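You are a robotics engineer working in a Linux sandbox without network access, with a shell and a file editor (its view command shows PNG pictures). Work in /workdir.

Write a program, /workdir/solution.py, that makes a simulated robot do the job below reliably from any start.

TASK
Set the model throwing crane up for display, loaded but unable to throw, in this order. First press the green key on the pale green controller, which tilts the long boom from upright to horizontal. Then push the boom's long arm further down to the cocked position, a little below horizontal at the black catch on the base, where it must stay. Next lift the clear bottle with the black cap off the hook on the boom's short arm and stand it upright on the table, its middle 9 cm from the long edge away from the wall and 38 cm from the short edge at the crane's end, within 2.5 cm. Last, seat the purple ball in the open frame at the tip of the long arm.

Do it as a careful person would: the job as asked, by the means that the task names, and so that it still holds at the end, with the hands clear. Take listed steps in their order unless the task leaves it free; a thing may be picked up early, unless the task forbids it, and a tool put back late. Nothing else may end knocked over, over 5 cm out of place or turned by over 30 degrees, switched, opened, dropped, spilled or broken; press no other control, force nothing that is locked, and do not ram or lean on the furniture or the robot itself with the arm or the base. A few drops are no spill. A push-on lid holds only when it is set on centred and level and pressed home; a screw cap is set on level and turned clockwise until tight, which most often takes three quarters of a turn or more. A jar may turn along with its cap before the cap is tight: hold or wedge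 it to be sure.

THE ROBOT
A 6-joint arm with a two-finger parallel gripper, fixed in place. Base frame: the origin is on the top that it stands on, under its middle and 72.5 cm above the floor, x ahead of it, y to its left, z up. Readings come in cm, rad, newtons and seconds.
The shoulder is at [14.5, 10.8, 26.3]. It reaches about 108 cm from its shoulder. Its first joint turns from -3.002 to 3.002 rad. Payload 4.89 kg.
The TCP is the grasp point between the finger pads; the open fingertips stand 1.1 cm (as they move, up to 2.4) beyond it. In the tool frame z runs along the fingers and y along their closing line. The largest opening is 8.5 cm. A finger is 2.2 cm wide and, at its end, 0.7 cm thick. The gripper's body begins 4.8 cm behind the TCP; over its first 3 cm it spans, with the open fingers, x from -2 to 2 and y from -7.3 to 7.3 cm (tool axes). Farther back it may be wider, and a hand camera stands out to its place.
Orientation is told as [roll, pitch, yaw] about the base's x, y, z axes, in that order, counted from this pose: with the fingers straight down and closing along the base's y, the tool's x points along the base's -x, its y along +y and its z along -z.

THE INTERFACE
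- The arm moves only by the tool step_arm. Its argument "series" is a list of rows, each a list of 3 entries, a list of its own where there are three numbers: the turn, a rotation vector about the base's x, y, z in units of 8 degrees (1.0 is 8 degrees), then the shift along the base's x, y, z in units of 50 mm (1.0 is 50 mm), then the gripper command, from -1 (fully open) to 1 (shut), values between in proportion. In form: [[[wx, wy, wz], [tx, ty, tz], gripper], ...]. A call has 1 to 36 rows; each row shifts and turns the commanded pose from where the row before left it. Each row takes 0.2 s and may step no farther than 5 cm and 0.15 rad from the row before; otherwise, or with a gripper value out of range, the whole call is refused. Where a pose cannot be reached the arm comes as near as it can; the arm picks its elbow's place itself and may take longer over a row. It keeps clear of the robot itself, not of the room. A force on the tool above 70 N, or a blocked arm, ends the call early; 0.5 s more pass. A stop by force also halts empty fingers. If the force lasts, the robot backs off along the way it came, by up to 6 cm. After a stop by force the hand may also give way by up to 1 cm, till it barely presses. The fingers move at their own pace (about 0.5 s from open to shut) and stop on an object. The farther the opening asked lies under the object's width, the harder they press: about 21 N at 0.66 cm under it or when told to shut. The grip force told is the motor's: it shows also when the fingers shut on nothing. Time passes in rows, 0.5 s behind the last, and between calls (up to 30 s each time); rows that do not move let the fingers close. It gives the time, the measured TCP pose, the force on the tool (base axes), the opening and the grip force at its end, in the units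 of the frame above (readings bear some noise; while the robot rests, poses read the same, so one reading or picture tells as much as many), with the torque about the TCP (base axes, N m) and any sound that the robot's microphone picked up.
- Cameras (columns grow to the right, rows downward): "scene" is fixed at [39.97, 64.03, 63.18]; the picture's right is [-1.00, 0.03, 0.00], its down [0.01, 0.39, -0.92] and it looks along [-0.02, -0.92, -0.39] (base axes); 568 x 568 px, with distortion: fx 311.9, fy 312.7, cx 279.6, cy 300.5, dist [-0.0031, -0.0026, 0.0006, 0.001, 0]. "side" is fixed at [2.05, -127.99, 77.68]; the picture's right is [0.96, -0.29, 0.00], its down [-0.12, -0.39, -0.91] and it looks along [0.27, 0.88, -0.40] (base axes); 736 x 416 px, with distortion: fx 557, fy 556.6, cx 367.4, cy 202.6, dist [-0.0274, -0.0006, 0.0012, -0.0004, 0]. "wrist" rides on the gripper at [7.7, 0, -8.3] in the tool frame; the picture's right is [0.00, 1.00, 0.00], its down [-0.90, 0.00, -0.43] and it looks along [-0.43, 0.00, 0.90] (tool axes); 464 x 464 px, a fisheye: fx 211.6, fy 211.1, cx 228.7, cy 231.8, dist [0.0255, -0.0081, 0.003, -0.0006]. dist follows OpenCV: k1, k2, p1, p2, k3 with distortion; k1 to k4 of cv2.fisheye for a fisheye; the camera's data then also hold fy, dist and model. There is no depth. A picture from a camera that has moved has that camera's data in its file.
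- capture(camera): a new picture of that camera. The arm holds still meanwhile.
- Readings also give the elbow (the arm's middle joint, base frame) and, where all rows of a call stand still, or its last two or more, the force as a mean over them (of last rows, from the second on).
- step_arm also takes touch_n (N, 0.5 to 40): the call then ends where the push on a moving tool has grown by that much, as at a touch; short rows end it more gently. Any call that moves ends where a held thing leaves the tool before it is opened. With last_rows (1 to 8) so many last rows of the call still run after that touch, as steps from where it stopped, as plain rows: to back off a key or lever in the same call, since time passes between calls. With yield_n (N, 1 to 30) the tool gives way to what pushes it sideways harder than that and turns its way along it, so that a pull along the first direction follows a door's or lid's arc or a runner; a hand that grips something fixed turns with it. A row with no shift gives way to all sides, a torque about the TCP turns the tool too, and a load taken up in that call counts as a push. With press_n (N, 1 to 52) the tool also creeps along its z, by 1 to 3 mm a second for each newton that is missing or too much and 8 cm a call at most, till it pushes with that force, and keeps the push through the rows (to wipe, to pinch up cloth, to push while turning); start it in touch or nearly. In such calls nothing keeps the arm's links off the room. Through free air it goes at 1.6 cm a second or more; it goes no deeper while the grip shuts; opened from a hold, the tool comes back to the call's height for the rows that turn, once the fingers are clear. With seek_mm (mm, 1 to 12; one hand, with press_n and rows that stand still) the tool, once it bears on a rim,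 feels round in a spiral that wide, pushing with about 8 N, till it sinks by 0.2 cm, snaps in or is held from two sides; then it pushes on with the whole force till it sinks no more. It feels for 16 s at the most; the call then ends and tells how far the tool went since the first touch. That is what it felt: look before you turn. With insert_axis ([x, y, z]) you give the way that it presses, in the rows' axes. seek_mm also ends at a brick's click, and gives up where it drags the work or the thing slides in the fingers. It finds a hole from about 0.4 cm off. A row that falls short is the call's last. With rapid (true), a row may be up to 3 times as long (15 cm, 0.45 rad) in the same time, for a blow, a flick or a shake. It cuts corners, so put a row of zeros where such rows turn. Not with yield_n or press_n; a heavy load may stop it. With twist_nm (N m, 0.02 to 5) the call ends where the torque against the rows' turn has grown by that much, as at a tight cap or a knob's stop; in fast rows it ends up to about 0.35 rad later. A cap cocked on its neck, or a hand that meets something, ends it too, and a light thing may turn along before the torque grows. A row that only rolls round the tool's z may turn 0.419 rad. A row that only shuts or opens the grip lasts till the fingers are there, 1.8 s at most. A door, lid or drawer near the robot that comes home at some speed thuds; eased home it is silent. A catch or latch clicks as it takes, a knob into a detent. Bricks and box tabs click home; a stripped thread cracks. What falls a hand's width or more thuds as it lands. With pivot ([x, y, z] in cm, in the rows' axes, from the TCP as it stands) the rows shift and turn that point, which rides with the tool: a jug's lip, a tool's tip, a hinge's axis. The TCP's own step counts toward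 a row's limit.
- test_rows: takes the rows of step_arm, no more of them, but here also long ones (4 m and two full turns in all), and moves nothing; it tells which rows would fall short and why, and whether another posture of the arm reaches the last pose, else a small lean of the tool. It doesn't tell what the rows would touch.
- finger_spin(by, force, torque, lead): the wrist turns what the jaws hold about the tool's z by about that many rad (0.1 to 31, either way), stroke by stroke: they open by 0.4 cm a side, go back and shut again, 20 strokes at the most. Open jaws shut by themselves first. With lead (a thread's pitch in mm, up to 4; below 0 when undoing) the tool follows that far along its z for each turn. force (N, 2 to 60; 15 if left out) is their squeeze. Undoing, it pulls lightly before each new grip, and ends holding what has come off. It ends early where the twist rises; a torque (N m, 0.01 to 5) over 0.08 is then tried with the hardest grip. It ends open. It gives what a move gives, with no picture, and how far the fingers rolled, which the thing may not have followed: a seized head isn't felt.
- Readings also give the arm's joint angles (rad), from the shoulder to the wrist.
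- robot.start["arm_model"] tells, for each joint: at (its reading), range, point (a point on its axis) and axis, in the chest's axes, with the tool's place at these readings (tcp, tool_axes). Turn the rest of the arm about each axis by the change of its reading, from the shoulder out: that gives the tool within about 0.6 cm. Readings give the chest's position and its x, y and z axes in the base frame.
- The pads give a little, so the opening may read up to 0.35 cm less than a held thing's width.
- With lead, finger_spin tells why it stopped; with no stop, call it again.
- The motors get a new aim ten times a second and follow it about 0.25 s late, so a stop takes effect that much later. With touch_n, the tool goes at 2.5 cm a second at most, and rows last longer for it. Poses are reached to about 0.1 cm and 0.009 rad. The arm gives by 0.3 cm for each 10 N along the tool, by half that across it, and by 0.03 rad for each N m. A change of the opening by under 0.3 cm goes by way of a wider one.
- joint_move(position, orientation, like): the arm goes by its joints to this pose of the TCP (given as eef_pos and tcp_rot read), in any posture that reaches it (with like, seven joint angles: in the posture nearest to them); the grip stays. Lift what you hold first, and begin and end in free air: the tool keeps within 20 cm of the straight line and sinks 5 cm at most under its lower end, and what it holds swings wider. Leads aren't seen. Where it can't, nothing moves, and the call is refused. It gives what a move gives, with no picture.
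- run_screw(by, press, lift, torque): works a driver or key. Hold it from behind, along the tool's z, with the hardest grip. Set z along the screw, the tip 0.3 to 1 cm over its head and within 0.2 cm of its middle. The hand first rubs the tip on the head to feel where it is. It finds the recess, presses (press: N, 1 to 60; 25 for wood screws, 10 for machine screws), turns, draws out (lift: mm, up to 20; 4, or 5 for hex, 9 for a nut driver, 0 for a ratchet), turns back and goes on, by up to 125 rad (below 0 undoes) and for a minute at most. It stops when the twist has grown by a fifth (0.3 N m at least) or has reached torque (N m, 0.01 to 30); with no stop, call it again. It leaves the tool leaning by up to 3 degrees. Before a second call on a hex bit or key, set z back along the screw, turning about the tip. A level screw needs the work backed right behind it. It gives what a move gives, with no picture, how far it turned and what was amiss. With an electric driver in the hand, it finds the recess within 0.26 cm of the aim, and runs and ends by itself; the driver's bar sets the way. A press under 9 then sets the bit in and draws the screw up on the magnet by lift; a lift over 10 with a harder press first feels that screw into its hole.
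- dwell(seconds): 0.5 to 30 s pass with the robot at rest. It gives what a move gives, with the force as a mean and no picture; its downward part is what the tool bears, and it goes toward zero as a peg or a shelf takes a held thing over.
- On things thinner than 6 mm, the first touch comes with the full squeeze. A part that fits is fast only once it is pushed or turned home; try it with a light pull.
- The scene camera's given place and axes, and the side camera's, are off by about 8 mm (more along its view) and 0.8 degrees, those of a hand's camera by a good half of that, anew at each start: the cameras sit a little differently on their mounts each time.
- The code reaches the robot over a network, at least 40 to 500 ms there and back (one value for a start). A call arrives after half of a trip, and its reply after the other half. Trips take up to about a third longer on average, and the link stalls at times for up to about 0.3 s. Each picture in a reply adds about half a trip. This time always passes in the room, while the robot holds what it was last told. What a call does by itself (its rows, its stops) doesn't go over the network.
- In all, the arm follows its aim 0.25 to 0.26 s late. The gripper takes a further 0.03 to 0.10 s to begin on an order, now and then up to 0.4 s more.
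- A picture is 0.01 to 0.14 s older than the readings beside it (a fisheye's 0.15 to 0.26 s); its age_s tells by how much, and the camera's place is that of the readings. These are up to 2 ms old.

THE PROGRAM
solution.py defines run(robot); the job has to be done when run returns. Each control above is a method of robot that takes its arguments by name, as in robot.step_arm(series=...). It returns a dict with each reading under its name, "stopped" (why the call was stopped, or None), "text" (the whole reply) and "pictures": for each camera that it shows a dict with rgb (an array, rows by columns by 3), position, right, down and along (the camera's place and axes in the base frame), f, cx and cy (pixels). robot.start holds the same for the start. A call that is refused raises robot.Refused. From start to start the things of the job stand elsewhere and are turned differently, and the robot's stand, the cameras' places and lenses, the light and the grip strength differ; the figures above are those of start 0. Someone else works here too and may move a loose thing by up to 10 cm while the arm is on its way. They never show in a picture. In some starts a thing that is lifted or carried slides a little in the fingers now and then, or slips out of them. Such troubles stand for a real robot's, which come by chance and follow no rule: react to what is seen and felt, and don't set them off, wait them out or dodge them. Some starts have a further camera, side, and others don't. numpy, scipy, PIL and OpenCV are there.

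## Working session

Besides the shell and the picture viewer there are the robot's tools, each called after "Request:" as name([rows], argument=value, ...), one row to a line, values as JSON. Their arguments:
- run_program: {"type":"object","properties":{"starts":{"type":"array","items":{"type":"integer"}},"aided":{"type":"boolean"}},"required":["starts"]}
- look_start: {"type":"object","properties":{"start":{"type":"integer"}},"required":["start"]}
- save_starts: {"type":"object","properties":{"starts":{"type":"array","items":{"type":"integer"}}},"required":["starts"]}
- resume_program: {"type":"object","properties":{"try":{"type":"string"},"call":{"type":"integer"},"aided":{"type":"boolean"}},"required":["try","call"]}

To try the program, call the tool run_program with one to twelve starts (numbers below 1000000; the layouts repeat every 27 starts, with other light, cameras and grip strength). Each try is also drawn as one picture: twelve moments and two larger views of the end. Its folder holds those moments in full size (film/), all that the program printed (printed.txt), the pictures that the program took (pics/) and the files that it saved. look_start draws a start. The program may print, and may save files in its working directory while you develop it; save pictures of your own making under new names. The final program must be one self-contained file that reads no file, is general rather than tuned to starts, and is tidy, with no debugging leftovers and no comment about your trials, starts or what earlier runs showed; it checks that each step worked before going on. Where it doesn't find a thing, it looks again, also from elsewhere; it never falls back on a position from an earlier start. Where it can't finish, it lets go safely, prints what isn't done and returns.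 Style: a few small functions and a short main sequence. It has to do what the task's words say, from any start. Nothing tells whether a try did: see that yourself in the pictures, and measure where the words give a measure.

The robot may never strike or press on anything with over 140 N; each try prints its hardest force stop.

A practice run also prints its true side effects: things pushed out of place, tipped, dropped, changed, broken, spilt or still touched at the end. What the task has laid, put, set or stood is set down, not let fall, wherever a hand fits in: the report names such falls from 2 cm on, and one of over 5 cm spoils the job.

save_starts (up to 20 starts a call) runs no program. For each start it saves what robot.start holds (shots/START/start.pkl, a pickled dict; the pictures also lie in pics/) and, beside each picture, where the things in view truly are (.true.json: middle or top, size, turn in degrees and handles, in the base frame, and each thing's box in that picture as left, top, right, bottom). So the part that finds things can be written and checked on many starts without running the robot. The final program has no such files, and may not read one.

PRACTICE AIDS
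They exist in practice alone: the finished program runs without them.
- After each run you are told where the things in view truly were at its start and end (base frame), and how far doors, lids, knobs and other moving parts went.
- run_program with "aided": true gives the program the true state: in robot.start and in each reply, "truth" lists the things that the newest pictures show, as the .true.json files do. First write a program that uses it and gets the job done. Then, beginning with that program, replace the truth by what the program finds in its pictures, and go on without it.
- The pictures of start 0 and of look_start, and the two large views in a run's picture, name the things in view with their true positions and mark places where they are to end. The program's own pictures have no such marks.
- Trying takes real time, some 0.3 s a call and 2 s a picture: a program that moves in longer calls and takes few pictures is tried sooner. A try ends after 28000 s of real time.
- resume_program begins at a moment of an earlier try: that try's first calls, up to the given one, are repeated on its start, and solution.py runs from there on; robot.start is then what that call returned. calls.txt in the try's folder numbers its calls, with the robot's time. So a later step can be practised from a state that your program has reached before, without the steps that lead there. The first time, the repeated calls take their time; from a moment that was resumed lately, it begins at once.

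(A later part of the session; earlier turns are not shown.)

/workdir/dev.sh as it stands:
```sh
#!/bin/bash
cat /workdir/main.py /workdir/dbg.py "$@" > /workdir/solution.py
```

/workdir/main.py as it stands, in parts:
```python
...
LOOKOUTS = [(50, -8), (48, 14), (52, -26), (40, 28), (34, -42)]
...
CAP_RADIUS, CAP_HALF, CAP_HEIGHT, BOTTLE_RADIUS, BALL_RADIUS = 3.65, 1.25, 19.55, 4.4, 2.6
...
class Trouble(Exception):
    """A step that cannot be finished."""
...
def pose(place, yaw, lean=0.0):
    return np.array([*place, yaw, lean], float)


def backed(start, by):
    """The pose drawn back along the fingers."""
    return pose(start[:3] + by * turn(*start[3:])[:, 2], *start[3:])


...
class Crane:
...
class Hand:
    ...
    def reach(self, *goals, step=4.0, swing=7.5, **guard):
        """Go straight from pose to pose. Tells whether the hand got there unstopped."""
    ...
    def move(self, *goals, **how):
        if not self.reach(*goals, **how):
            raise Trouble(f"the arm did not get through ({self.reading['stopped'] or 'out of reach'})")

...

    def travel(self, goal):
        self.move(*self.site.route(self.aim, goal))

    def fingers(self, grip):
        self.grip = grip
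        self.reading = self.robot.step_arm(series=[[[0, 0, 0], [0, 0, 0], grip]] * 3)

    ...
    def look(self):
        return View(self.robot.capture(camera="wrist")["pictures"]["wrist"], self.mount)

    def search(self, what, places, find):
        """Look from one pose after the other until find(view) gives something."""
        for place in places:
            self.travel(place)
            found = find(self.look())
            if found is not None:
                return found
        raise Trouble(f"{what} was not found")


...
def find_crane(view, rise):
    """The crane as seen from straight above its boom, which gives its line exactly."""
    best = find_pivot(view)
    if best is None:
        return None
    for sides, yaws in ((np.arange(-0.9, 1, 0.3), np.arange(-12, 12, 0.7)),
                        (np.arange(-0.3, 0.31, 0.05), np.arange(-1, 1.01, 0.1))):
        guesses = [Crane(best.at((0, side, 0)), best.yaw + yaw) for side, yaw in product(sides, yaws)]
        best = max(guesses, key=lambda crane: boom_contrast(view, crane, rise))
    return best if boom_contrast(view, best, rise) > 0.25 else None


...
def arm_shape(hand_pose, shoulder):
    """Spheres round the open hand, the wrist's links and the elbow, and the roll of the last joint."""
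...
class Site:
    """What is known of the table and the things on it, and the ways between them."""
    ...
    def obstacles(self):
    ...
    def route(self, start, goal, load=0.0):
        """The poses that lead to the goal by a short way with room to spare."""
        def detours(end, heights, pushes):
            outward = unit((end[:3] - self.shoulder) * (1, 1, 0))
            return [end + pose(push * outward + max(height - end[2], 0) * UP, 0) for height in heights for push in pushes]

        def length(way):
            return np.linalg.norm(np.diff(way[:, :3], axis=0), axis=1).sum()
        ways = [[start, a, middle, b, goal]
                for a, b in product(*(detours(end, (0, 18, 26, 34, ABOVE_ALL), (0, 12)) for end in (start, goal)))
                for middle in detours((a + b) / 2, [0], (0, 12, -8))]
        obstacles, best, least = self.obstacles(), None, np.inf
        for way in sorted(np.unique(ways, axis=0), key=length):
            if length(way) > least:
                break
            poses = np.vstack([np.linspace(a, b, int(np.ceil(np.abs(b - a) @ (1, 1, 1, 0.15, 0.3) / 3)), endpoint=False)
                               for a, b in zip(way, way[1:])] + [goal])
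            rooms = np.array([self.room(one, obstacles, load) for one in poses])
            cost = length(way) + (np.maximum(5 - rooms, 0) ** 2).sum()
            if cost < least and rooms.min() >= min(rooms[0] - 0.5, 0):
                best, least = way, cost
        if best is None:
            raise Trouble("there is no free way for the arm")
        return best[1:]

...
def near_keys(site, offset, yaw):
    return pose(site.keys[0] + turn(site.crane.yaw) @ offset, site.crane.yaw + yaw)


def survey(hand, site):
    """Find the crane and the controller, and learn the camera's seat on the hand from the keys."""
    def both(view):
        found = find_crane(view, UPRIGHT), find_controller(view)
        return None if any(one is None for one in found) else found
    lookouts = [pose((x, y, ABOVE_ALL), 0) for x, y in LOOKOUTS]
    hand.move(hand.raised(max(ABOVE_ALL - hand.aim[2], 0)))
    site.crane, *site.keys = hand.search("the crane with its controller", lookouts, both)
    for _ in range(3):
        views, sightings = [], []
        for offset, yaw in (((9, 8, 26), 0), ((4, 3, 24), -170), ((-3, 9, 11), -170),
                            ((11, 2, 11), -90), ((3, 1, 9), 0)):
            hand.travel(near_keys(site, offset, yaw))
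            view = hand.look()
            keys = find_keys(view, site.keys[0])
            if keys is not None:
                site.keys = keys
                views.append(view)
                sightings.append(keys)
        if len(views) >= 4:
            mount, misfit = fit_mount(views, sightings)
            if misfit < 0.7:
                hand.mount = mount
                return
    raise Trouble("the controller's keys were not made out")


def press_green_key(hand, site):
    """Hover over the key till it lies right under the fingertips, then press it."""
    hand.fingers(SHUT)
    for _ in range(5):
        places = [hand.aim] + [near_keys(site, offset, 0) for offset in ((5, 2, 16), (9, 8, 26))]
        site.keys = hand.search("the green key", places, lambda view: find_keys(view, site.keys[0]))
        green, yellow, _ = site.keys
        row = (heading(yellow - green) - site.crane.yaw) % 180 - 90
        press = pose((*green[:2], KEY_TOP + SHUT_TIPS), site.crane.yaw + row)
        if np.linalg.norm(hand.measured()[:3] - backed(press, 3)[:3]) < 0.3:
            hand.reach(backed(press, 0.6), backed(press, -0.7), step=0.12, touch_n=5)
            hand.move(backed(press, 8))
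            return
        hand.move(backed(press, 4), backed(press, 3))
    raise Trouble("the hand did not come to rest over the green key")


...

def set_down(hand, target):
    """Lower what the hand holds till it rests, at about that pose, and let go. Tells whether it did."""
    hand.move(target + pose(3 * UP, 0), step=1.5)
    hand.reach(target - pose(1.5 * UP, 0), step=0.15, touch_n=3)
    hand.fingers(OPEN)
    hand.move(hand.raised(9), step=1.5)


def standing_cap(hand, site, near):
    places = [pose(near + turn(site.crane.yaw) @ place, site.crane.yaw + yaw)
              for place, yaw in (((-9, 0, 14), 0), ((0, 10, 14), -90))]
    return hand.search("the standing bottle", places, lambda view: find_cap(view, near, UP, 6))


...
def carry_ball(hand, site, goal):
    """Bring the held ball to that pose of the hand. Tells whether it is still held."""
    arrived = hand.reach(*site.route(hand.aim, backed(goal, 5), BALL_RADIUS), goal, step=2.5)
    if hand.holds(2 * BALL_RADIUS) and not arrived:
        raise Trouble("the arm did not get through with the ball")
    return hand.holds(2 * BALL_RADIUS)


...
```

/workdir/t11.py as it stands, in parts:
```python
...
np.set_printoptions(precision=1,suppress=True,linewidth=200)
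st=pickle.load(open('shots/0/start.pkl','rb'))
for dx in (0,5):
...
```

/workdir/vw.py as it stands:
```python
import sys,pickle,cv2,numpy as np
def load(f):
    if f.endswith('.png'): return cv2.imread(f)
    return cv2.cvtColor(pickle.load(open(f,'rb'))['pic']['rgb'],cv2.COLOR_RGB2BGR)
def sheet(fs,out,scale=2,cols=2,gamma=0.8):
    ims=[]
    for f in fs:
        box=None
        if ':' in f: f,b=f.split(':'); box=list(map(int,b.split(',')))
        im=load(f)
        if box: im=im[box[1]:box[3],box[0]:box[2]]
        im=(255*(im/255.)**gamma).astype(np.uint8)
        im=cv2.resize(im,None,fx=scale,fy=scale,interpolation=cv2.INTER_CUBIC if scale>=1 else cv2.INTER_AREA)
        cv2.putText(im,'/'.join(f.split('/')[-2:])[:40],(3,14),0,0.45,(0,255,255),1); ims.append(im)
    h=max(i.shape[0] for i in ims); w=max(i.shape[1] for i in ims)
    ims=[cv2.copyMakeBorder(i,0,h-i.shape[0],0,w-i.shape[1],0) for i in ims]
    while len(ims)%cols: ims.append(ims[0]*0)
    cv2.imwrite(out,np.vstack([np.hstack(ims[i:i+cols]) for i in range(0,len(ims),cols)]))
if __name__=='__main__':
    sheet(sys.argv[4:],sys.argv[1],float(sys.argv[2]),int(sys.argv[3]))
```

Request:
run_program(starts=[11,6,1,2,3,4])

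```text
start 11: the program ran to its end; ended at 169 s after 74 calls; force stops 0; side effects: none; picture: runs/013_start11/film.png
truly, at the start (base frame, cm): long boom middle [56.3, -28.9, 25.2], turned to -0.0 degrees (shut 0.0, open 54.0); drinking bottle middle [80.2, -28.9, -8.6], turned 90.0 degrees; grey table middle [21.3, 53.8, -36.2], turned 90.0 degrees; plastic ball middle [53.0, -9.5, 2.6], turned -85.0 degrees; boom ball frame top [27.8, -29.0, 50.4], turned -180.0 degrees; winch string middle [37.5, -28.9, 22.1]; angle sensor cable middle [51.4, -19.3, 8.6]
truly, at the end (base frame, cm): level key middle [36.7, -12.3, 4.5], slid to -0.0 (shut 0.0, open 0.2); long boom middle [54.2, -28.9, 14.8], turned to 59.0 degrees (shut 0.0, open 54.0); drinking bottle middle [51.7, 1.4, 12.9], turned 91.0 degrees; grey table middle [21.3, 53.8, -36.2], turned 90.0 degrees; plastic ball middle [16.9, -29.0, 5.2], turned 50.0 degrees; boom ball frame top [17.8, -29.0, 3.4], turned -180.0 degrees; plastic ball middle [3.4, -28.9, 12.2], turned -9.0 degrees; plastic ball middle [4.5, -29.2, 7.1], turned 85.0 degrees; ball gate middle [7.1, -29.0, 5.6], turned to 0.0 degrees (shut 0.0, open 95.0); ball cart middle [3.0, -29.6, 10.9], turned 94.0 degrees; boom catch middle [32.1, -26.5, 6.2], turned to -0.0 degrees (shut 0.0, open 20.0); cart front wheel middle [10.6, -34.5, 1.1], turned to -0.0 degrees (shut 0.0, open 360.0); cart front wheel middle [9.8, -23.8, 1.1], turned to -0.1 degrees (shut 0.0, open 360.0); winch string middle [37.0, -28.8, 4.4]; cart wheel middle [0.0, -36.6, 2.8], turned to -0.0 degrees (shut 0.0, open 360.0); cart wheel middle [-1.0, -23.2, 2.8], turned to -0.0 degrees (shut 0.0, open 360.0)
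truly, parts that move: long boom turns from 0 (shut) to 54 (open) degrees: -0 at the start, -0 to 59 on the way, 59 at the end; winch motor pinion turns from 0 (shut) to 360 (open) degrees: 0 at the start, 0 to 1059.4 on the way, 1059.4 at the end; boom catch turns from 0 (shut) to 20 (open) degrees: -0 at the start, -0 to -0 on the way, -0 at the end; winch crank turns from 0 (shut) to 360 (open) degrees: 0 at the start, 0 to 706.3 on the way, 706.3 at the end; level key slides from 0 (shut) to 2 (open) mm: -0 at the start, -0 to 1.6 on the way, -0 at the end; throw key slides from 0 (shut) to 2 (open) mm: -0 at the start, -0 to -0 on the way, -0 at the end; arm key slides from 0 (shut) to 2 (open) mm: -0 at the start, -0 to -0 on the way, -0 at the end; up key slides from 0 (shut) to 2 (open) mm: -0 at the start, -0 to -0 on the way, -0 at the end

start 6: the program ran to its end; ended at 17 s after 7 calls; force stops 0; side effects: none; picture: runs/013_start6/film.png
truly, at the start (base frame, cm): level key middle [31.9, -12.3, 4.5], slid to -0.0 (shut 0.0, open 0.2); long boom middle [51.5, -28.9, 25.2], turned to -0.0 degrees (shut 0.0, open 54.0); drinking bottle middle [75.3, -29.0, -8.6], turned 90.0 degrees; grey table middle [16.4, 53.8, -36.2], turned 90.0 degrees; plastic ball middle [48.0, 11.0, 2.6], turned 145.0 degrees; boom ball frame top [22.9, -29.0, 50.4], turned -180.0 degrees; winch string middle [32.6, -29.0, 22.1]
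truly, at the end (base frame, cm): level key middle [31.9, -12.3, 4.5], slid to -0.0 (shut 0.0, open 0.2); long boom middle [51.5, -28.9, 25.2], turned to -0.0 degrees (shut 0.0, open 54.0); drinking bottle middle [75.3, -29.0, -8.6], turned 90.0 degrees; grey table middle [16.4, 53.8, -36.2], turned 90.0 degrees; plastic ball middle [48.0, 11.0, 2.6], turned 145.0 degrees; boom ball frame top [22.9, -29.0, 50.4], turned -180.0 degrees; winch string middle [32.6, -29.0, 22.1]; angle sensor cable middle [46.5, -19.3, 8.6]; arm key middle [31.1, -9.7, 4.5], slid to -0.0 (shut 0.0, open 0.2); up key middle [32.6, -14.8, 4.5], slid to -0.0 (shut 0.0, open 0.2); throw key middle [30.4, -7.2, 4.5], slid to -0.0 (shut 0.0, open 0.2); controller power key middle [29.5, -15.7, 4.5], slid to -0.0 (shut 0.0, open 0.2); crane controller middle [30.3, -11.2, 2.2], turned 106.0 degrees; winch motor pinion middle [38.7, -25.1, 5.0], turned to 0.0 degrees (shut 0.0, open 360.0); winch motor cable middle [41.4, -20.0, 2.0]; boom catch middle [27.2, -26.5, 6.2], turned to -0.0 degrees (shut 0.0, open 20.0)
truly, parts that move: level key slides from 0 (shut) to 2 (open) mm: -0 at the start, -0 to -0 on the way, -0 at the end; long boom turns from 0 (shut) to 54 (open) degrees: -0 at the start, -0 to -0 on the way, -0 at the end; throw key slides from 0 (shut) to 2 (open) mm: -0 at the start, -0 to -0 on the way, -0 at the end; winch motor pinion turns from 0 (shut) to 360 (open) degrees: 0 at the start, 0 to 0 on the way, 0 at the end; boom catch turns from 0 (shut) to 20 (open) degrees: -0 at the start, -0 to -0 on the way, -0 at the end; winch crank turns from 0 (shut) to 360 (open) degrees: 0 at the start, 0 to 0 on the way, 0 at the end; arm key slides from 0 (shut) to 2 (open) mm: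 -0 at the start, -0 to -0 on the way, -0 at the end; up key slides from 0 (shut) to 2 (open) mm: -0 at the start, -0 to -0 on the way, -0 at the end
Stopped: there is no free way for the arm. Not done: level the boom, cock the boom, stand the bottle on the table, seat the ball.

start 1: the program ran to its end; ended at 133 s after 50 calls; force stops 0; side effects: none; picture: runs/013_start1/film.png
truly, at the start (base frame, cm): level key middle [31.7, -12.3, 4.5], slid to -0.0 (shut 0.0, open 0.2); long boom middle [51.3, -28.9, 25.2], turned to -0.0 degrees (shut 0.0, open 54.0); drinking bottle middle [75.2, -28.9, -8.6], turned 90.0 degrees; grey table middle [16.2, 53.8, -36.2], turned 90.0 degrees; plastic ball middle [45.5, -9.3, 2.6], turned 84.0 degrees; boom ball frame top [22.8, -29.0, 50.4], turned -180.0 degrees; winch string middle [32.5, -29.0, 22.1]
truly, at the end (base frame, cm): level key middle [31.7, -12.3, 4.5], slid to -0.0 (shut 0.0, open 0.2); long boom middle [49.2, -28.9, 14.8], turned to 59.0 degrees (shut 0.0, open 54.0); drinking bottle middle [46.1, 1.1, 12.9], turned 89.0 degrees; grey table middle [16.2, 53.8, -36.2], turned 90.0 degrees; plastic ball middle [45.5, -9.3, 2.6], turned 84.0 degrees; boom ball frame top [12.8, -29.0, 3.4], turned -180.0 degrees; bottle cap middle [46.9, 1.1, 19.5], turned 89.0 degrees; angle sensor cable middle [46.3, -19.3, 8.6]; throw key middle [30.3, -7.2, 4.5], slid to -0.0 (shut 0.0, open 0.2); arm key middle [31.0, -9.7, 4.5], slid to -0.0 (shut 0.0, open 0.2); up key middle [32.4, -14.8, 4.5], slid to -0.0 (shut 0.0, open 0.2); crane controller middle [30.2, -11.2, 2.2], turned 106.0 degrees; winch motor cable middle [41.3, -20.0, 2.0]; controller power key middle [29.4, -15.6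, 4.5], slid to -0.0 (shut 0.0, open 0.2); winch motor pinion middle [38.6, -25.1, 5.0], turned to 1059.4 degrees (shut 0.0, open 360.0); model crane middle [44.7, -26.7, 5.4], turned 90.0 degrees
truly, parts that move: level key slides from 0 (shut) to 2 (open) mm: -0 at the start, -0 to 1.6 on the way, -0 at the end; long boom turns from 0 (shut) to 54 (open) degrees: -0 at the start, -0 to 59 on the way, 59 at the end; throw key slides from 0 (shut) to 2 (open) mm: -0 at the start, -0 to -0 on the way, -0 at the end; arm key slides from 0 (shut) to 2 (open) mm: -0 at the start, -0 to -0 on the way, -0 at the end; up key slides from 0 (shut) to 2 (open) mm: -0 at the start, -0 to -0 on the way, -0 at the end; controller power key slides from 0 (shut) to 2 (open) mm: -0 at the start, -0 to -0 on the way, -0 at the end; winch motor pinion turns from 0 (shut) to 360 (open) degrees: 0 at the start, 0 to 1059.4 on the way, 1059.4 at the end; boom catch turns from 0 (shut) to 20 (open) degrees: -0 at the start, -0 to -0 on the way, -0 at the end
Stopped: there is no free way for the arm. Not done: stand the bottle on the table, seat the ball.

start 2: the program ran to its end; ended at 122 s after 50 calls; force stops 0; side effects: none; picture: runs/013_start2/film.png
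truly, at the start (base frame, cm): level key middle [31.7, -12.3, 4.5], slid to -0.0 (shut 0.0, open 0.2); long boom middle [51.3, -28.9, 25.2], turned to -0.0 degrees (shut 0.0, open 54.0); drinking bottle middle [75.2, -28.9, -8.6], turned 90.0 degrees; grey table middle [16.2, 53.8, -36.2], turned 90.0 degrees; plastic ball middle [51.7, -9.3, 2.6], turned 71.0 degrees; boom ball frame top [22.8, -29.0, 50.4], turned -180.0 degrees; angle sensor cable middle [46.3, -19.3, 8.6]; winch string middle [32.5, -29.0, 22.1]
truly, at the end (base frame, cm): level key middle [31.7, -12.3, 4.5], slid to -0.0 (shut 0.0, open 0.2); long boom middle [49.2, -28.9, 14.8], turned to 59.0 degrees (shut 0.0, open 54.0); drinking bottle middle [46.3, 0.8, 12.9], turned 90.0 degrees; grey table middle [16.2, 53.8, -36.2], turned 90.0 degrees; plastic ball middle [51.7, -9.3, 2.6], turned 71.0 degrees; boom ball frame top [12.8, -29.0, 3.4], turned -180.0 degrees; bottle cap middle [47.0, 0.8, 19.5], turned 90.0 degrees; angle sensor cable middle [46.3, -19.3, 8.6]; throw key middle [30.3, -7.2, 4.5], slid to -0.0 (shut 0.0, open 0.2); arm key middle [31.0, -9.7, 4.5], slid to -0.0 (shut 0.0, open 0.2); up key middle [32.4, -14.8, 4.5], slid to -0.0 (shut 0.0, open 0.2); crane controller middle [30.2, -11.2, 2.2], turned 106.0 degrees; winch motor cable middle [41.3, -20.0, 2.0]; controller power key middle [29.4, -15.6, 4.5], slid to -0.0 (shut 0.0, open 0.2); winch motor pinion middle [38.6, -25.1, 5.0], turned to 1059.3 degrees (shut 0.0, open 360.0); model crane middle [44.7, -26.6, 5.4], turned 90.0 degrees
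truly, parts that move: level key slides from 0 (shut) to 2 (open) mm: -0 at the start, -0 to 1.6 on the way, -0 at the end; long boom turns from 0 (shut) to 54 (open) degrees: -0 at the start, -0 to 59 on the way, 59 at the end; winch motor pinion turns from 0 (shut) to 360 (open) degrees: 0 at the start, 0 to 1059.3 on the way, 1059.3 at the end; boom catch turns from 0 (shut) to 20 (open) degrees: -0 at the start, -0 to -0 on the way, -0 at the end; winch crank turns from 0 (shut) to 360 (open) degrees: 0 at the start, 0 to 706.2 on the way, 706.2 at the end; throw key slides from 0 (shut) to 2 (open) mm: -0 at the start, -0 to -0 on the way, -0 at the end; arm key slides from 0 (shut) to 2 (open) mm: -0 at the start, -0 to -0 on the way, -0 at the end; up key slides from 0 (shut) to 2 (open) mm: -0 at the start, -0 to -0 on the way, -0 at the end
Stopped: there is no free way for the arm. Not done: stand the bottle on the table, seat the ball.

start 3: the program ran to its end; ended at 14 s after 7 calls; force stops 0; side effects: none; picture: runs/013_start3/film.png
truly, at the start (base frame, cm): level key middle [31.7, -12.3, 4.5], slid to -0.0 (shut 0.0, open 0.2); long boom middle [51.3, -28.9, 25.2], turned to -0.0 degrees (shut 0.0, open 54.0); drinking bottle middle [75.2, -28.9, -8.6], turned 90.0 degrees; grey table middle [16.2, 53.8, -36.2], turned 90.0 degrees; plastic ball middle [49.0, -10.6, 2.6], turned -147.0 degrees; boom ball frame top [22.8, -29.0, 50.4], turned -180.0 degrees; winch string middle [32.5, -29.0, 22.1]; angle sensor cable middle [46.3, -19.3, 8.6]
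truly, at the end (base frame, cm): level key middle [31.7, -12.3, 4.5], slid to -0.0 (shut 0.0, open 0.2); long boom middle [51.3, -28.9, 25.2], turned to -0.0 degrees (shut 0.0, open 54.0); drinking bottle middle [75.2, -28.9, -8.6], turned 90.0 degrees; grey table middle [16.2, 53.8, -36.2], turned 90.0 degrees; plastic ball middle [49.0, -10.6, 2.6], turned -147.0 degrees; boom ball frame top [22.8, -29.0, 50.4], turned -180.0 degrees; winch string middle [32.5, -29.0, 22.1]; angle sensor cable middle [46.3, -19.3, 8.6]; arm key middle [31.0, -9.7, 4.5], slid to -0.0 (shut 0.0, open 0.2); up key middle [32.4, -14.8, 4.5], slid to -0.0 (shut 0.0, open 0.2); throw key middle [30.3, -7.2, 4.5], slid to -0.0 (shut 0.0, open 0.2); controller power key middle [29.4, -15.6, 4.5], slid to -0.0 (shut 0.0, open 0.2); crane controller middle [30.2, -11.2, 2.2], turned 106.0 degrees; winch motor pinion middle [38.6, -25.1, 5.0], turned to 0.0 degrees (shut 0.0, open 360.0); winch motor cable middle [41.3, -20.0, 2.0]; boom catch middle [27.1, -26.5, 6.2], turned to -0.0 degrees (shut 0.0, open 20.0)
truly, parts that move: level key slides from 0 (shut) to 2 (open) mm: -0 at the start, -0 to -0 on the way, -0 at the end; long boom turns from 0 (shut) to 54 (open) degrees: -0 at the start, -0 to -0 on the way, -0 at the end; winch motor pinion turns from 0 (shut) to 360 (open) degrees: 0 at the start, 0 to 0 on the way, 0 at the end; boom catch turns from 0 (shut) to 20 (open) degrees: -0 at the start, -0 to -0 on the way, -0 at the end; winch crank turns from 0 (shut) to 360 (open) degrees: 0 at the start, 0 to 0 on the way, 0 at the end; throw key slides from 0 (shut) to 2 (open) mm: -0 at the start, -0 to -0 on the way, -0 at the end; arm key slides from 0 (shut) to 2 (open) mm: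 -0 at the start, -0 to -0 on the way, -0 at the end; up key slides from 0 (shut) to 2 (open) mm: -0 at the start, -0 to -0 on the way, -0 at the end
Stopped: there is no free way for the arm. Not done: level the boom, cock the boom, stand the bottle on the table, seat the ball.

start 4: the program ran to its end; ended at 127 s after 50 calls; force stops 0; side effects: none; picture: runs/013_start4/film.png
truly, at the start (base frame, cm): long boom middle [51.3, -28.9, 25.2], turned to -0.0 degrees (shut 0.0, open 54.0); drinking bottle middle [75.2, -29.0, -8.6], turned 90.0 degrees; grey table middle [16.3, 53.8, -36.2], turned 90.0 degrees; plastic ball middle [41.0, -8.9, 2.6], turned 169.0 degrees; boom ball frame top [22.8, -29.0, 50.4], turned -180.0 degrees; winch string middle [32.4, -29.0, 22.1]; angle sensor cable middle [46.3, -19.3, 8.6]
truly, at the end (base frame, cm): level key middle [31.7, -12.3, 4.5], slid to -0.0 (shut 0.0, open 0.2); long boom middle [49.1, -28.9, 14.8], turned to 59.0 degrees (shut 0.0, open 54.0); drinking bottle middle [46.3, 0.9, 12.9], turned 91.0 degrees; grey table middle [16.3, 53.8, -36.2], turned 90.0 degrees; plastic ball middle [41.0, -8.9, 2.6], turned 169.0 degrees; boom ball frame top [12.8, -29.0, 3.4], turned -180.0 degrees; bottle cap middle [47.1, 0.9, 19.5], turned 91.0 degrees; angle sensor cable middle [46.3, -19.3, 8.6]; throw key middle [30.3, -7.2, 4.5], slid to -0.0 (shut 0.0, open 0.2); arm key middle [31.0, -9.7, 4.5], slid to -0.0 (shut 0.0, open 0.2); up key middle [32.4, -14.8, 4.5], slid to -0.0 (shut 0.0, open 0.2); crane controller middle [30.2, -11.2, 2.2], turned 106.0 degrees; winch motor cable middle [41.3, -20.0, 2.0]; controller power key middle [29.4, -15.7, 4.5], slid to -0.0 (shut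 0.0, open 0.2); winch motor pinion middle [38.6, -25.1, 5.0], turned to 1059.5 degrees (shut 0.0, open 360.0); model crane middle [44.7, -26.7, 5.4], turned 90.0 degrees
truly, parts that move: long boom turns from 0 (shut) to 54 (open) degrees: -0 at the start, -0 to 59 on the way, 59 at the end; winch motor pinion turns from 0 (shut) to 360 (open) degrees: 0 at the start, 0 to 1059.5 on the way, 1059.5 at the end; boom catch turns from 0 (shut) to 20 (open) degrees: -0 at the start, -0 to -0 on the way, -0 at the end; winch crank turns from 0 (shut) to 360 (open) degrees: 0 at the start, 0 to 706.3 on the way, 706.3 at the end; level key slides from 0 (shut) to 2 (open) mm: -0 at the start, -0 to 1.6 on the way, -0 at the end; throw key slides from 0 (shut) to 2 (open) mm: -0 at the start, -0 to -0 on the way, -0 at the end; arm key slides from 0 (shut) to 2 (open) mm: -0 at the start, -0 to -0 on the way, -0 at the end; up key slides from 0 (shut) to 2 (open) mm: -0 at the start, -0 to -0 on the way, -0 at the end
Stopped: there is no free way for the arm. Not done: stand the bottle on the table, seat the ball.
```

```bash
cd /workdir && cat > t12.py <<'EOF'
from main import *
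import pickle,time
np.set_printoptions(precision=1,suppress=True,linewidth=200)
st=pickle.load(open('shots/0/start.pkl','rb'))
def site(dx,rise,bottle=False):
    s=Site(st); s.crane=Crane(np.array([59.4+dx,-28.9,18.1]),0); s.keys=np.array([[31.7+dx,-12.3,4.6],[30.3+dx,-7.2,4.6],[27.7+dx,-10,4.4]]); s.rise=rise
    if bottle: s.bottle=np.array([47.25+dx,0.8,19.55])
    return s
def rep(s,name,p):
    shape,roll=arm_shape(p,s.shoulder); O=s.obstacles()
    print('%-10s'%name,p,'things %.1f'%(cdist(shape[:,:3],O[:,:3])-shape[:,3:]-O[:,3]).min(),'back %.1f'%(shape[:,0]-shape[:,3]).min(),'roll %.0f'%roll)
if __name__=='__main__':
  for dx in (0,):
    s=site(dx,41)
    for x,y in LOOKOUTS: rep(s,'lookout',pose((x,y,58),0))
    for o,y in (((9,8,26),0),((4,3,24),-170),((-3,9,11),-170),((11,2,11),-90),((3,1,9),0),((5,2,16),0),((0,0,5.5),16),((0,0,10.5),16),((12,0,24),0),((8,-1,20),-170),((6,2,12),-170),((3,2,14),-170),((9,2,16),-150),((10,6,11),-90)): rep(s,'keys',near_keys(s,o,y))
    s=site(dx,-18,True)
    for o,y in (((-9,0,14),0),((0,10,14),-90),((-2,0,13),0),((0,8,13),-90),((3,0,13),0)): rep(s,'cap',pose(s.bottle+o,y))
EOF
python t12.py; grep -c . runs/013_start11/log.txt; grep -A14 "find_frame" runs/013_start11/log.txt | head -0; tail -32 runs/013_start11/log.txt | cut -c1-170; python vw.py v/a.png 0.9 3 runs/013_start11/v0{05,07,09,11,13,53}.pkl 2>&1 | tail -1; ls runs/013_start11
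```

```text
lookout    [50. -8. 58.  0.  0.] things 25.2 back -4.1 roll -28
lookout    [48. 14. 58.  0.  0.] things 28.5 back -5.3 roll 1
lookout    [ 52. -26.  58.   0.   0.] things 21.6 back 2.6 roll -44
lookout    [40. 28. 58.  0.  0.] things 28.5 back -10.9 roll 22
lookout    [ 34. -42.  58.   0.   0.] things 12.2 back -0.0 roll -71
keys       [40.7 -4.3 30.6  0.   0. ] things 10.3 back -13.8 roll -29
keys       [  35.7   -9.3   28.6 -170.     0. ] things 8.7 back -14.8 roll 128
keys       [  28.7   -3.3   15.6 -170.     0. ] things 3.7 back -17.9 roll 127
keys       [ 42.7 -10.3  15.6 -90.    0. ] things 6.5 back -1.0 roll 54
keys       [ 34.7 -11.3  13.6   0.    0. ] things 7.1 back -5.2 roll -47
keys       [ 36.7 -10.3  20.6   0.    0. ] things 8.5 back -10.0 roll -43
keys       [ 31.7 -12.3  10.1  16.    0. ] things 3.4 back -2.8 roll -69
keys       [ 31.7 -12.3  15.1  16.    0. ] things 7.7 back -8.1 roll -69
keys       [ 43.7 -12.3  28.6   0.    0. ] things 4.9 back -7.5 roll -38
keys       [  39.7  -13.3   24.6 -170.     0. ] things 4.5 back -8.4 roll 127
keys       [  37.7  -10.3   16.6 -170.     0. ] things 9.1 back -6.2 roll 129
keys       [  34.7  -10.3   18.6 -170.     0. ] things 10.2 back -10.2 roll 125
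keys       [  40.7  -10.3   20.6 -150.     0. ] things 6.3 back -6.7 roll 112
keys       [ 41.7  -6.3  15.6 -90.    0. ] things 9.1 back -2.8 roll 59
cap        [38.2  0.8 33.5  0.   0. ] things 7.5 back -18.3 roll -23
cap        [ 47.2  10.8  33.5 -90.    0. ] things 10.2 back -7.8 roll 86
cap        [45.2  0.8 32.5  0.   0. ] things 6.3 back -10.7 roll -19
cap        [ 47.2   8.8  32.5 -90.    0. ] things 8.0 back -7.9 roll 84
cap        [50.2  0.8 32.5  0.   0. ] things 9.0 back -5.5 roll -16
106
53 step_arm 17  t 127.9 [54.52, -14.07, 35.13] [0, -15, -90] F [-1.0, -0.6, -0.4] w 8.54  
54 capture
  find_rise -> -17.75
55 step_arm 17  t 132.1 [16.77, -28.81, 15.27] [0, 0, -180] F [-0.6, 0.9, 0.4] w 8.54  
56 capture
  best_shift -> ([-0.29, -0.02, -0.09], 0.66)
  find_frame -> [17.61, -28.94, 3.28]
57 step_arm 27  t 138.3 [58.56, -9.04, 38.24] [0, 0, 0] F [0.3, 0.0, -0.2] w 8.54  
58 capture
  find_ball -> [52.93, -9.51, 2.6]
59 step_arm 13  t 141.9 [51.44, -11.03, 15.17] [0, -10, 45] F [0.1, 0.1, 0.7] w 8.54  
60 capture
  find_ball -> [52.99, -9.52, 2.6]
61 step_arm 3  t 143.3 [52.2, -10.42, 9.33] [0, -10, 45] F [-1.2, -0.4, 0.1] w 8.54  
62 step_arm 13 5 t 146.5 [52.87, -9.74, 3.5] [0, -10, 45] F [0.0, 0.3, 0.1] w 8.54  
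63 step_arm 3  t 148.1 [52.88, -9.75, 3.54] [0, -10, 45] F [0.0, -0.9, 0.1] w 5.14  
64 step_arm 9  t 150.6 [51.44, -11.1, 15.32] [0, -10, 45] F [0.9, -0.8, 0.2] w 5.14  
  pick_ball -> [52.88, -9.62, 3.44, 45.0, -10.0]
65 step_arm 36  t 158.4 [16.96, -29.07, 12.3] [0, 0, 180] F [-0.8, -0.3, -0.2] w 5.14  
66 step_arm 3  t 159.6 [17.03, -29.01, 8.97] [0, 0, 180] F [0.8, 0.2, -0.4] w 5.14  
67 capture
  find_ball -> [17.02, -28.96, 8.38]
68 step_arm 7 3 t 161.8 [16.78, -28.94, 6.34] [0, 0, 180] F [-0.6, 0.3, -0.6] w 5.14  
69 step_arm 14 2.5 t 163.7 [16.76, -29.05, 5.96] [0, 0, 180] F [0.6, -0.9, 0.2] w 5.14 STOP row 6: touch 
70 capture
  find_ball -> [16.77, -29.01, 5.36]
  lower_ball -> True
71 step_arm 3  t 165.3 [16.76, -29.05, 5.95] [0, 0, 180] F [-0.3, -0.3, 0.4] w 8.5  
72 step_arm 7  t 167.3 [16.87, -28.96, 14.98] [0, 0, 180] F [-0.2, 0.7, -0.3] w 8.5  
73 capture
  find_ball -> [16.92, -28.92, 5.12]
74 step_arm 5  t 169.1 [16.71, -28.99, 27.08] [0, 0, 180] F [0.0, 0.8, 0.0] w 8.5  
FileNotFoundError: [Errno 2] No such file or directory: 'runs/013_start11/v053.pkl'
calls.txt
film
film.png
log.txt
pics
printed.txt
solution.py
v003.pkl
v005.pkl
v007.pkl
v009.pkl
v011.pkl
v013.pkl
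v016.pkl
v019.pkl
v025.pkl
v027.pkl
v034.pkl
v036.pkl
v038.pkl
v040.pkl
v052.pkl
v054.pkl
v056.pkl
v058.pkl
v060.pkl
v067.pkl
v070.pkl
v073.pkl
```

```bash
cd /workdir && python - <<'EOF'
s=open('main.py').read()
s=s.replace('''((9, 8, 26), 0), ((4, 3, 24), -170), ((-3, 9, 11), -170),
                            ((11, 2, 11), -90), ((3, 1, 9), 0)):''','''((10, 7, 25), 0), ((7, 1, 22), -170), ((1, 4, 12), -170),
                            ((11, 2, 11), -90), ((3, 1, 9), 0)):''')
s=s.replace("((5, 2, 16), (9, 8, 26))","((5, 2, 16), (10, 7, 25))")
s=s.replace("(((-9, 0, 14), 0), ((0, 10, 14), -90))","(((0, 10, 14), -90), ((-3, 0, 13), 0), ((9, 0, 14), -180))")
s=s.replace('''    def travel(self, goal):
        self.move(*self.site.route(self.aim, goal))
''','''    def travel(self, goal):
        way = self.site.route(self.aim, goal)
        if not way:
            raise Trouble("there is no free way for the arm")
        self.move(*way)
''')
s=s.replace('''            self.travel(place)
            found = find(self.look())
            if found is not None:''','''            way = self.site.route(self.aim, place)
            found = find(self.look()) if way and self.reach(*way) else None
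            if found is not None:''')
s=s.replace('''        """The poses that lead to the goal by a short way with room to spare."""''','''        """The poses that lead to the goal by a short way with room to spare; none if there is no such way."""''')
s=s.replace("obstacles, best, least = self.obstacles(), None, np.inf","obstacles, best, least = self.obstacles(), [], np.inf")
s=s.replace('''        if best is None:
            raise Trouble("there is no free way for the arm")
        return best[1:]
''','''        return list(best[1:])
''')
s=s.replace('''    arrived = hand.reach(*site.route(hand.aim, backed(goal, 5), BALL_RADIUS), goal, step=2.5)
''','''    way = site.route(hand.aim, backed(goal, 5), BALL_RADIUS)
    arrived = way and hand.reach(*way, goal, step=2.5)
''')
s=s.replace('''    set_down(hand, target)
    site.bottle = standing_cap(hand, site, goal)''','''    set_down(hand, target)
    site.bottle = goal
    site.bottle = standing_cap(hand, site, goal)''')
open('main.py','w').write(s)
EOF
./dev.sh
```

```text
(no output)
```

Request:
run_program(starts=[6,1,2,3,4,5])

```text
start 6: the program ran to its end; ended at 207 s after 76 calls; force stops 0; side effects: none; picture: runs/014_start6/film.png
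truly, at the start (base frame, cm): level key middle [31.9, -12.3, 4.5], slid to -0.0 (shut 0.0, open 0.2); long boom middle [51.5, -28.9, 25.2], turned to -0.0 degrees (shut 0.0, open 54.0); drinking bottle middle [75.3, -29.0, -8.6], turned 90.0 degrees; grey table middle [16.4, 53.8, -36.2], turned 90.0 degrees; plastic ball middle [48.0, 11.0, 2.6], turned 145.0 degrees; boom ball frame top [22.9, -29.0, 50.4], turned -180.0 degrees; winch string middle [32.6, -29.0, 22.1]
truly, at the end (base frame, cm): level key middle [31.9, -12.3, 4.5], slid to -0.0 (shut 0.0, open 0.2); long boom middle [49.3, -28.9, 14.8], turned to 59.0 degrees (shut 0.0, open 54.0); drinking bottle middle [46.6, 0.9, 12.9], turned 90.0 degrees; grey table middle [16.4, 53.8, -36.2], turned 90.0 degrees; plastic ball middle [12.1, -29.0, 5.2], turned 10.0 degrees; boom ball frame top [12.9, -29.0, 3.4], turned -180.0 degrees; plastic ball middle [-1.5, -28.9, 12.2], turned -9.0 degrees; plastic ball middle [-0.4, -29.2, 7.1], turned 85.0 degrees; ball gate middle [2.2, -29.0, 5.6], turned to 0.0 degrees (shut 0.0, open 95.0); ball cart middle [-1.8, -29.6, 10.9], turned 94.0 degrees; boom catch middle [27.2, -26.5, 6.2], turned to -0.0 degrees (shut 0.0, open 20.0); cart front wheel middle [5.7, -34.5, 1.1], turned to -0.0 degrees (shut 0.0, open 360.0); cart front wheel middle [4.9, -23.8, 1.1], turned to -0.1 degrees (shut 0.0, open 360.0); cart wheel middle [-4.9, -36.6, 2.8], turned to -0.0 degrees (shut 0.0, open 360.0); winch string middle [32.2, -28.9, 4.4]; controller power key middle [29.5, -15.7, 4.5], slid to -0.0 (shut 0.0, open 0.2)
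truly, parts that move: level key slides from 0 (shut) to 2 (open) mm: -0 at the start, -0 to 1.6 on the way, -0 at the end; long boom turns from 0 (shut) to 54 (open) degrees: -0 at the start, -0 to 59 on the way, 59 at the end; throw key slides from 0 (shut) to 2 (open) mm: -0 at the start, -0 to -0 on the way, -0 at the end; winch motor pinion turns from 0 (shut) to 360 (open) degrees: 0 at the start, 0 to 1059.3 on the way, 1059.3 at the end; boom catch turns from 0 (shut) to 20 (open) degrees: -0 at the start, -0 to -0 on the way, -0 at the end; winch crank turns from 0 (shut) to 360 (open) degrees: 0 at the start, 0 to 706.2 on the way, 706.2 at the end; arm key slides from 0 (shut) to 2 (open) mm: -0 at the start, -0 to -0 on the way, -0 at the end; up key slides from 0 (shut) to 2 (open) mm: -0 at the start, -0 to -0 on the way, -0 at the end

start 1: the program ran to its end; ended at 184 s after 74 calls; force stops 0; side effects: none; picture: runs/014_start1/film.png
truly, at the start (base frame, cm): level key middle [31.7, -12.3, 4.5], slid to -0.0 (shut 0.0, open 0.2); long boom middle [51.3, -28.9, 25.2], turned to -0.0 degrees (shut 0.0, open 54.0); drinking bottle middle [75.2, -28.9, -8.6], turned 90.0 degrees; grey table middle [16.2, 53.8, -36.2], turned 90.0 degrees; plastic ball middle [45.5, -9.3, 2.6], turned 84.0 degrees; boom ball frame top [22.8, -29.0, 50.4], turned -180.0 degrees; winch string middle [32.5, -29.0, 22.1]
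truly, at the end (base frame, cm): level key middle [31.7, -12.3, 4.5], slid to -0.0 (shut 0.0, open 0.2); long boom middle [49.2, -28.9, 14.8], turned to 59.0 degrees (shut 0.0, open 54.0); drinking bottle middle [46.0, 0.8, 12.9], turned 90.0 degrees; grey table middle [16.2, 53.8, -36.2], turned 90.0 degrees; plastic ball middle [11.9, -29.0, 5.2], turned -140.0 degrees; boom ball frame top [12.8, -29.0, 3.4], turned -180.0 degrees; plastic ball middle [-1.6, -28.9, 12.2], turned -9.0 degrees; plastic ball middle [-0.5, -29.2, 7.1], turned 85.0 degrees; ball gate middle [2.1, -29.0, 5.6], turned to 0.0 degrees (shut 0.0, open 95.0); boom catch middle [27.1, -26.5, 6.2], turned to -0.0 degrees (shut 0.0, open 20.0); ball cart middle [-2.0, -29.6, 10.9], turned 94.0 degrees; cart front wheel middle [5.5, -34.5, 1.1], turned to -0.0 degrees (shut 0.0, open 360.0); cart front wheel middle [4.8, -23.8, 1.1], turned to -0.1 degrees (shut 0.0, open 360.0); winch string middle [32.0, -28.8, 4.4]; cart wheel middle [-5.0, -36.6, 2.8], turned to -0.0 degrees (shut 0.0, open 360.0); cart wheel middle [-6.0, -23.2, 2.8], turned to -0.0 degrees (shut 0.0, open 360.0)
truly, parts that move: level key slides from 0 (shut) to 2 (open) mm: -0 at the start, -0 to 1.6 on the way, -0 at the end; long boom turns from 0 (shut) to 54 (open) degrees: -0 at the start, -0 to 59 on the way, 59 at the end; throw key slides from 0 (shut) to 2 (open) mm: -0 at the start, -0 to -0 on the way, -0 at the end; arm key slides from 0 (shut) to 2 (open) mm: -0 at the start, -0 to -0 on the way, -0 at the end; up key slides from 0 (shut) to 2 (open) mm: -0 at the start, -0 to -0 on the way, -0 at the end; controller power key slides from 0 (shut) to 2 (open) mm: -0 at the start, -0 to -0 on the way, -0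 at the end; winch motor pinion turns from 0 (shut) to 360 (open) degrees: 0 at the start, 0 to 1059.8 on the way, 1059.8 at the end; boom catch turns from 0 (shut) to 20 (open) degrees: -0 at the start, -0 to -0 on the way, -0 at the end

start 2: the program ran to its end; ended at 165 s after 73 calls; force stops 0; side effects: none; picture: runs/014_start2/film.png
truly, at the start (base frame, cm): level key middle [31.7, -12.3, 4.5], slid to -0.0 (shut 0.0, open 0.2); long boom middle [51.3, -28.9, 25.2], turned to -0.0 degrees (shut 0.0, open 54.0); drinking bottle middle [75.2, -28.9, -8.6], turned 90.0 degrees; grey table middle [16.2, 53.8, -36.2], turned 90.0 degrees; plastic ball middle [51.7, -9.3, 2.6], turned 71.0 degrees; boom ball frame top [22.8, -29.0, 50.4], turned -180.0 degrees; angle sensor cable middle [46.3, -19.3, 8.6]; winch string middle [32.5, -29.0, 22.1]
truly, at the end (base frame, cm): level key middle [31.7, -12.3, 4.5], slid to -0.0 (shut 0.0, open 0.2); long boom middle [49.2, -28.9, 14.8], turned to 59.0 degrees (shut 0.0, open 54.0); drinking bottle middle [46.5, 0.9, 12.9], turned 91.0 degrees; grey table middle [16.2, 53.8, -36.2], turned 90.0 degrees; plastic ball middle [11.9, -29.0, 5.2], turned -93.0 degrees; boom ball frame top [12.8, -29.0, 3.4], turned -180.0 degrees; plastic ball middle [-1.6, -28.9, 12.2], turned -9.0 degrees; plastic ball middle [-0.5, -29.2, 7.1], turned 85.0 degrees; ball gate middle [2.1, -29.0, 5.6], turned to 0.0 degrees (shut 0.0, open 95.0); ball cart middle [-2.0, -29.6, 10.9], turned 94.0 degrees; boom catch middle [27.1, -26.5, 6.2], turned to -0.0 degrees (shut 0.0, open 20.0); cart front wheel middle [5.5, -34.5, 1.1], turned to -0.0 degrees (shut 0.0, open 360.0); cart front wheel middle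 [4.8, -23.8, 1.1], turned to -0.1 degrees (shut 0.0, open 360.0); winch string middle [32.0, -28.8, 4.4]; cart wheel middle [-5.0, -36.6, 2.8], turned to -0.0 degrees (shut 0.0, open 360.0); cart wheel middle [-6.0, -23.2, 2.8], turned to -0.0 degrees (shut 0.0, open 360.0)
truly, parts that move: level key slides from 0 (shut) to 2 (open) mm: -0 at the start, -0 to 1.5 on the way, -0 at the end; long boom turns from 0 (shut) to 54 (open) degrees: -0 at the start, -0 to 59 on the way, 59 at the end; winch motor pinion turns from 0 (shut) to 360 (open) degrees: 0 at the start, 0 to 1059.5 on the way, 1059.5 at the end; boom catch turns from 0 (shut) to 20 (open) degrees: -0 at the start, -0 to -0 on the way, -0 at the end; winch crank turns from 0 (shut) to 360 (open) degrees: 0 at the start, 0 to 706.3 on the way, 706.3 at the end; throw key slides from 0 (shut) to 2 (open) mm: -0 at the start, -0 to -0 on the way, -0 at the end; arm key slides from 0 (shut) to 2 (open) mm: -0 at the start, -0 to -0 on the way, -0 at the end; up key slides from 0 (shut) to 2 (open) mm: -0 at the start, -0 to -0 on the way, -0 at the end

start 3: the program ran to its end; ended at 174 s after 73 calls; force stops 0; side effects: none; picture: runs/014_start3/film.png
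truly, at the start (base frame, cm): level key middle [31.7, -12.3, 4.5], slid to -0.0 (shut 0.0, open 0.2); long boom middle [51.3, -28.9, 25.2], turned to -0.0 degrees (shut 0.0, open 54.0); drinking bottle middle [75.2, -28.9, -8.6], turned 90.0 degrees; grey table middle [16.2, 53.8, -36.2], turned 90.0 degrees; plastic ball middle [49.0, -10.6, 2.6], turned -147.0 degrees; boom ball frame top [22.8, -29.0, 50.4], turned -180.0 degrees; winch string middle [32.5, -29.0, 22.1]; angle sensor cable middle [46.3, -19.3, 8.6]
truly, at the end (base frame, cm): level key middle [31.7, -12.3, 4.5], slid to -0.0 (shut 0.0, open 0.2); long boom middle [49.2, -28.9, 14.8], turned to 59.0 degrees (shut 0.0, open 54.0); drinking bottle middle [46.9, 0.8, 12.9], turned 90.0 degrees; grey table middle [16.2, 53.8, -36.2], turned 90.0 degrees; plastic ball middle [11.9, -29.0, 5.2], turned 169.0 degrees; boom ball frame top [12.8, -29.0, 3.4], turned -180.0 degrees; plastic ball middle [-1.6, -28.9, 12.2], turned -9.0 degrees; plastic ball middle [-0.5, -29.2, 7.1], turned 85.0 degrees; ball gate middle [2.1, -29.0, 5.6], turned to 0.0 degrees (shut 0.0, open 95.0); boom catch middle [27.1, -26.5, 6.2], turned to -0.0 degrees (shut 0.0, open 20.0); ball cart middle [-2.0, -29.6, 10.9], turned 94.0 degrees; cart front wheel middle [5.5, -34.5, 1.1], turned to -0.0 degrees (shut 0.0, open 360.0); cart front wheel middle [4.8, -23.8, 1.1], turned to -0.1 degrees (shut 0.0, open 360.0); cart lamp key middle [-7.6, -30.0, 7.1], slid to -0.0 (shut 0.0, open 0.2); winch string middle [32.0, -28.8, 4.4]; cart wheel middle [-5.0, -36.6, 2.8], turned to -0.0 degrees (shut 0.0, open 360.0)
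truly, parts that move: level key slides from 0 (shut) to 2 (open) mm: -0 at the start, -0 to 1.7 on the way, -0 at the end; long boom turns from 0 (shut) to 54 (open) degrees: -0 at the start, -0 to 59 on the way, 59 at the end; winch motor pinion turns from 0 (shut) to 360 (open) degrees: 0 at the start, 0 to 1059.7 on the way, 1059.7 at the end; boom catch turns from 0 (shut) to 20 (open) degrees: -0 at the start, -0 to -0 on the way, -0 at the end; winch crank turns from 0 (shut) to 360 (open) degrees: 0 at the start, 0 to 706.5 on the way, 706.5 at the end; throw key slides from 0 (shut) to 2 (open) mm: -0 at the start, -0 to -0 on the way, -0 at the end; arm key slides from 0 (shut) to 2 (open) mm: -0 at the start, -0 to -0 on the way, -0 at the end; up key slides from 0 (shut) to 2 (open) mm: -0 at the start, -0 to -0 on the way, -0 at the end

start 4: the program ran to its end; ended at 64 s after 33 calls; force stops 0; side effects: none; picture: runs/014_start4/film.png
truly, at the start (base frame, cm): long boom middle [51.3, -28.9, 25.2], turned to -0.0 degrees (shut 0.0, open 54.0); drinking bottle middle [75.2, -29.0, -8.6], turned 90.0 degrees; grey table middle [16.3, 53.8, -36.2], turned 90.0 degrees; plastic ball middle [41.0, -8.9, 2.6], turned 169.0 degrees; boom ball frame top [22.8, -29.0, 50.4], turned -180.0 degrees; winch string middle [32.4, -29.0, 22.1]; angle sensor cable middle [46.3, -19.3, 8.6]
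truly, at the end (base frame, cm): level key middle [31.7, -12.3, 4.5], slid to -0.0 (shut 0.0, open 0.2); long boom middle [51.3, -28.9, 25.2], turned to -0.0 degrees (shut 0.0, open 54.0); drinking bottle middle [75.2, -29.0, -8.6], turned 90.0 degrees; grey table middle [16.3, 53.8, -36.2], turned 90.0 degrees; plastic ball middle [41.0, -8.9, 2.6], turned 169.0 degrees; boom ball frame top [22.8, -29.0, 50.4], turned -180.0 degrees; up key middle [32.4, -14.8, 4.5], slid to -0.0 (shut 0.0, open 0.2); arm key middle [31.0, -9.7, 4.5], slid to -0.0 (shut 0.0, open 0.2); controller power key middle [29.4, -15.7, 4.5], slid to -0.0 (shut 0.0, open 0.2); throw key middle [30.3, -7.2, 4.5], slid to -0.0 (shut 0.0, open 0.2); crane controller middle [30.2, -11.2, 2.2], turned 106.0 degrees; angle sensor cable middle [46.3, -19.3, 8.6]; winch motor cable middle [41.3, -20.0, 2.0]; winch motor pinion middle [38.6, -25.1, 5.0], turned to 0.0 degrees (shut 0.0, open 360.0); boom catch middle [27.1, -26.5, 6.2], turned to -0.0 degrees (shut 0.0, open 20.0); winch string middle [32.4, -29.0, 22.1]
truly, parts that move: long boom turns from 0 (shut) to 54 (open) degrees: -0 at the start, -0 to -0 on the way, -0 at the end; winch motor pinion turns from 0 (shut) to 360 (open) degrees: 0 at the start, 0 to 0 on the way, 0 at the end; boom catch turns from 0 (shut) to 20 (open) degrees: -0 at the start, -0 to -0 on the way, -0 at the end; winch crank turns from 0 (shut) to 360 (open) degrees: 0 at the start, 0 to 0 on the way, 0 at the end; level key slides from 0 (shut) to 2 (open) mm: -0 at the start, -0 to -0 on the way, -0 at the end; throw key slides from 0 (shut) to 2 (open) mm: -0 at the start, -0 to -0 on the way, -0 at the end; arm key slides from 0 (shut) to 2 (open) mm: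 -0 at the start, -0 to -0 on the way, -0 at the end; up key slides from 0 (shut) to 2 (open) mm: -0 at the start, -0 to -0 on the way, -0 at the end
Stopped: the controller's keys were not made out. Not done: level the boom, cock the boom, stand the bottle on the table, seat the ball.

start 5: the program ran to its end; ended at 526 s after 182 calls; force stops 0; side effects: none; picture: runs/014_start5/film.png
truly, at the start (base frame, cm): level key middle [31.9, -12.3, 4.5], slid to -0.0 (shut 0.0, open 0.2); long boom middle [51.5, -28.9, 25.2], turned to -0.0 degrees (shut 0.0, open 54.0); drinking bottle middle [75.3, -29.0, -8.6], turned 90.0 degrees; grey table middle [16.4, 53.8, -36.2], turned 90.0 degrees; plastic ball middle [49.3, -8.2, 2.6], turned -31.0 degrees; boom ball frame top [22.9, -29.0, 50.4], turned -180.0 degrees; winch string middle [32.6, -29.0, 22.1]; angle sensor cable middle [46.5, -19.3, 8.6]; arm key middle [31.1, -9.7, 4.5], slid to -0.0 (shut 0.0, open 0.2); winch motor pinion middle [38.7, -25.1, 5.0], turned to 0.0 degrees (shut 0.0, open 360.0); throw key middle [30.4, -7.2, 4.5], slid to -0.0 (shut 0.0, open 0.2)
truly, at the end (base frame, cm): level key middle [31.9, -12.3, 4.5], slid to -0.0 (shut 0.0, open 0.2); long boom middle [49.3, -28.9, 14.8], turned to 59.0 degrees (shut 0.0, open 54.0); drinking bottle middle [46.7, 0.9, 12.9], turned 90.0 degrees; grey table middle [16.4, 53.8, -36.2], turned 90.0 degrees; plastic ball middle [50.4, -9.0, 2.6], turned -28.0 degrees; angle sensor cable middle [46.5, -19.3, 8.6]; bottle cap middle [47.4, 0.9, 19.5], turned 90.0 degrees; winch motor cable middle [41.4, -20.0, 2.0]; model crane middle [44.8, -26.7, 5.4], turned 90.0 degrees; up key middle [32.6, -14.8,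 4.5], slid to -0.0 (shut 0.0, open 0.2); winch motor pinion middle [38.7, -25.1, 5.0], turned to 1059.5 degrees (shut 0.0, open 360.0); crane controller middle [30.3, -11.2, 2.2], turned 106.0 degrees; controller power key middle [29.5, -15.7, 4.5], slid to -0.0 (shut 0.0, open 0.2); winch crank middle [34.9, -29.2, 4.9], turned to 706.3 degrees (shut 0.0, open 360.0); winch string middle [32.1, -28.9, 4.4]; boom catch middle [27.2, -26.6, 6.2], turned to -0.0 degrees (shut 0.0, open 20.0)
truly, parts that move: level key slides from 0 (shut) to 2 (open) mm: -0 at the start, -0 to 1.6 on the way, -0 at the end; long boom turns from 0 (shut) to 54 (open) degrees: -0 at the start, -0 to 59 on the way, 59 at the end; arm key slides from 0 (shut) to 2 (open) mm: -0 at the start, -0 to -0 on the way, -0 at the end; winch motor pinion turns from 0 (shut) to 360 (open) degrees: 0 at the start, 0 to 1059.5 on the way, 1059.5 at the end; throw key slides from 0 (shut) to 2 (open) mm: -0 at the start, -0 to -0 on the way, -0 at the end; boom catch turns from 0 (shut) to 20 (open) degrees: -0 at the start, -0 to -0 on the way, -0 at the end; winch crank turns from 0 (shut) to 360 (open) degrees: 0 at the start, 0 to 706.3 on the way, 706.3 at the end; up key slides from 0 (shut) to 2 (open) mm: -0 at the start, -0 to -0 on the way, -0 at the end
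Stopped: the ball did not stay in the frame. Not done: seat the ball.
```

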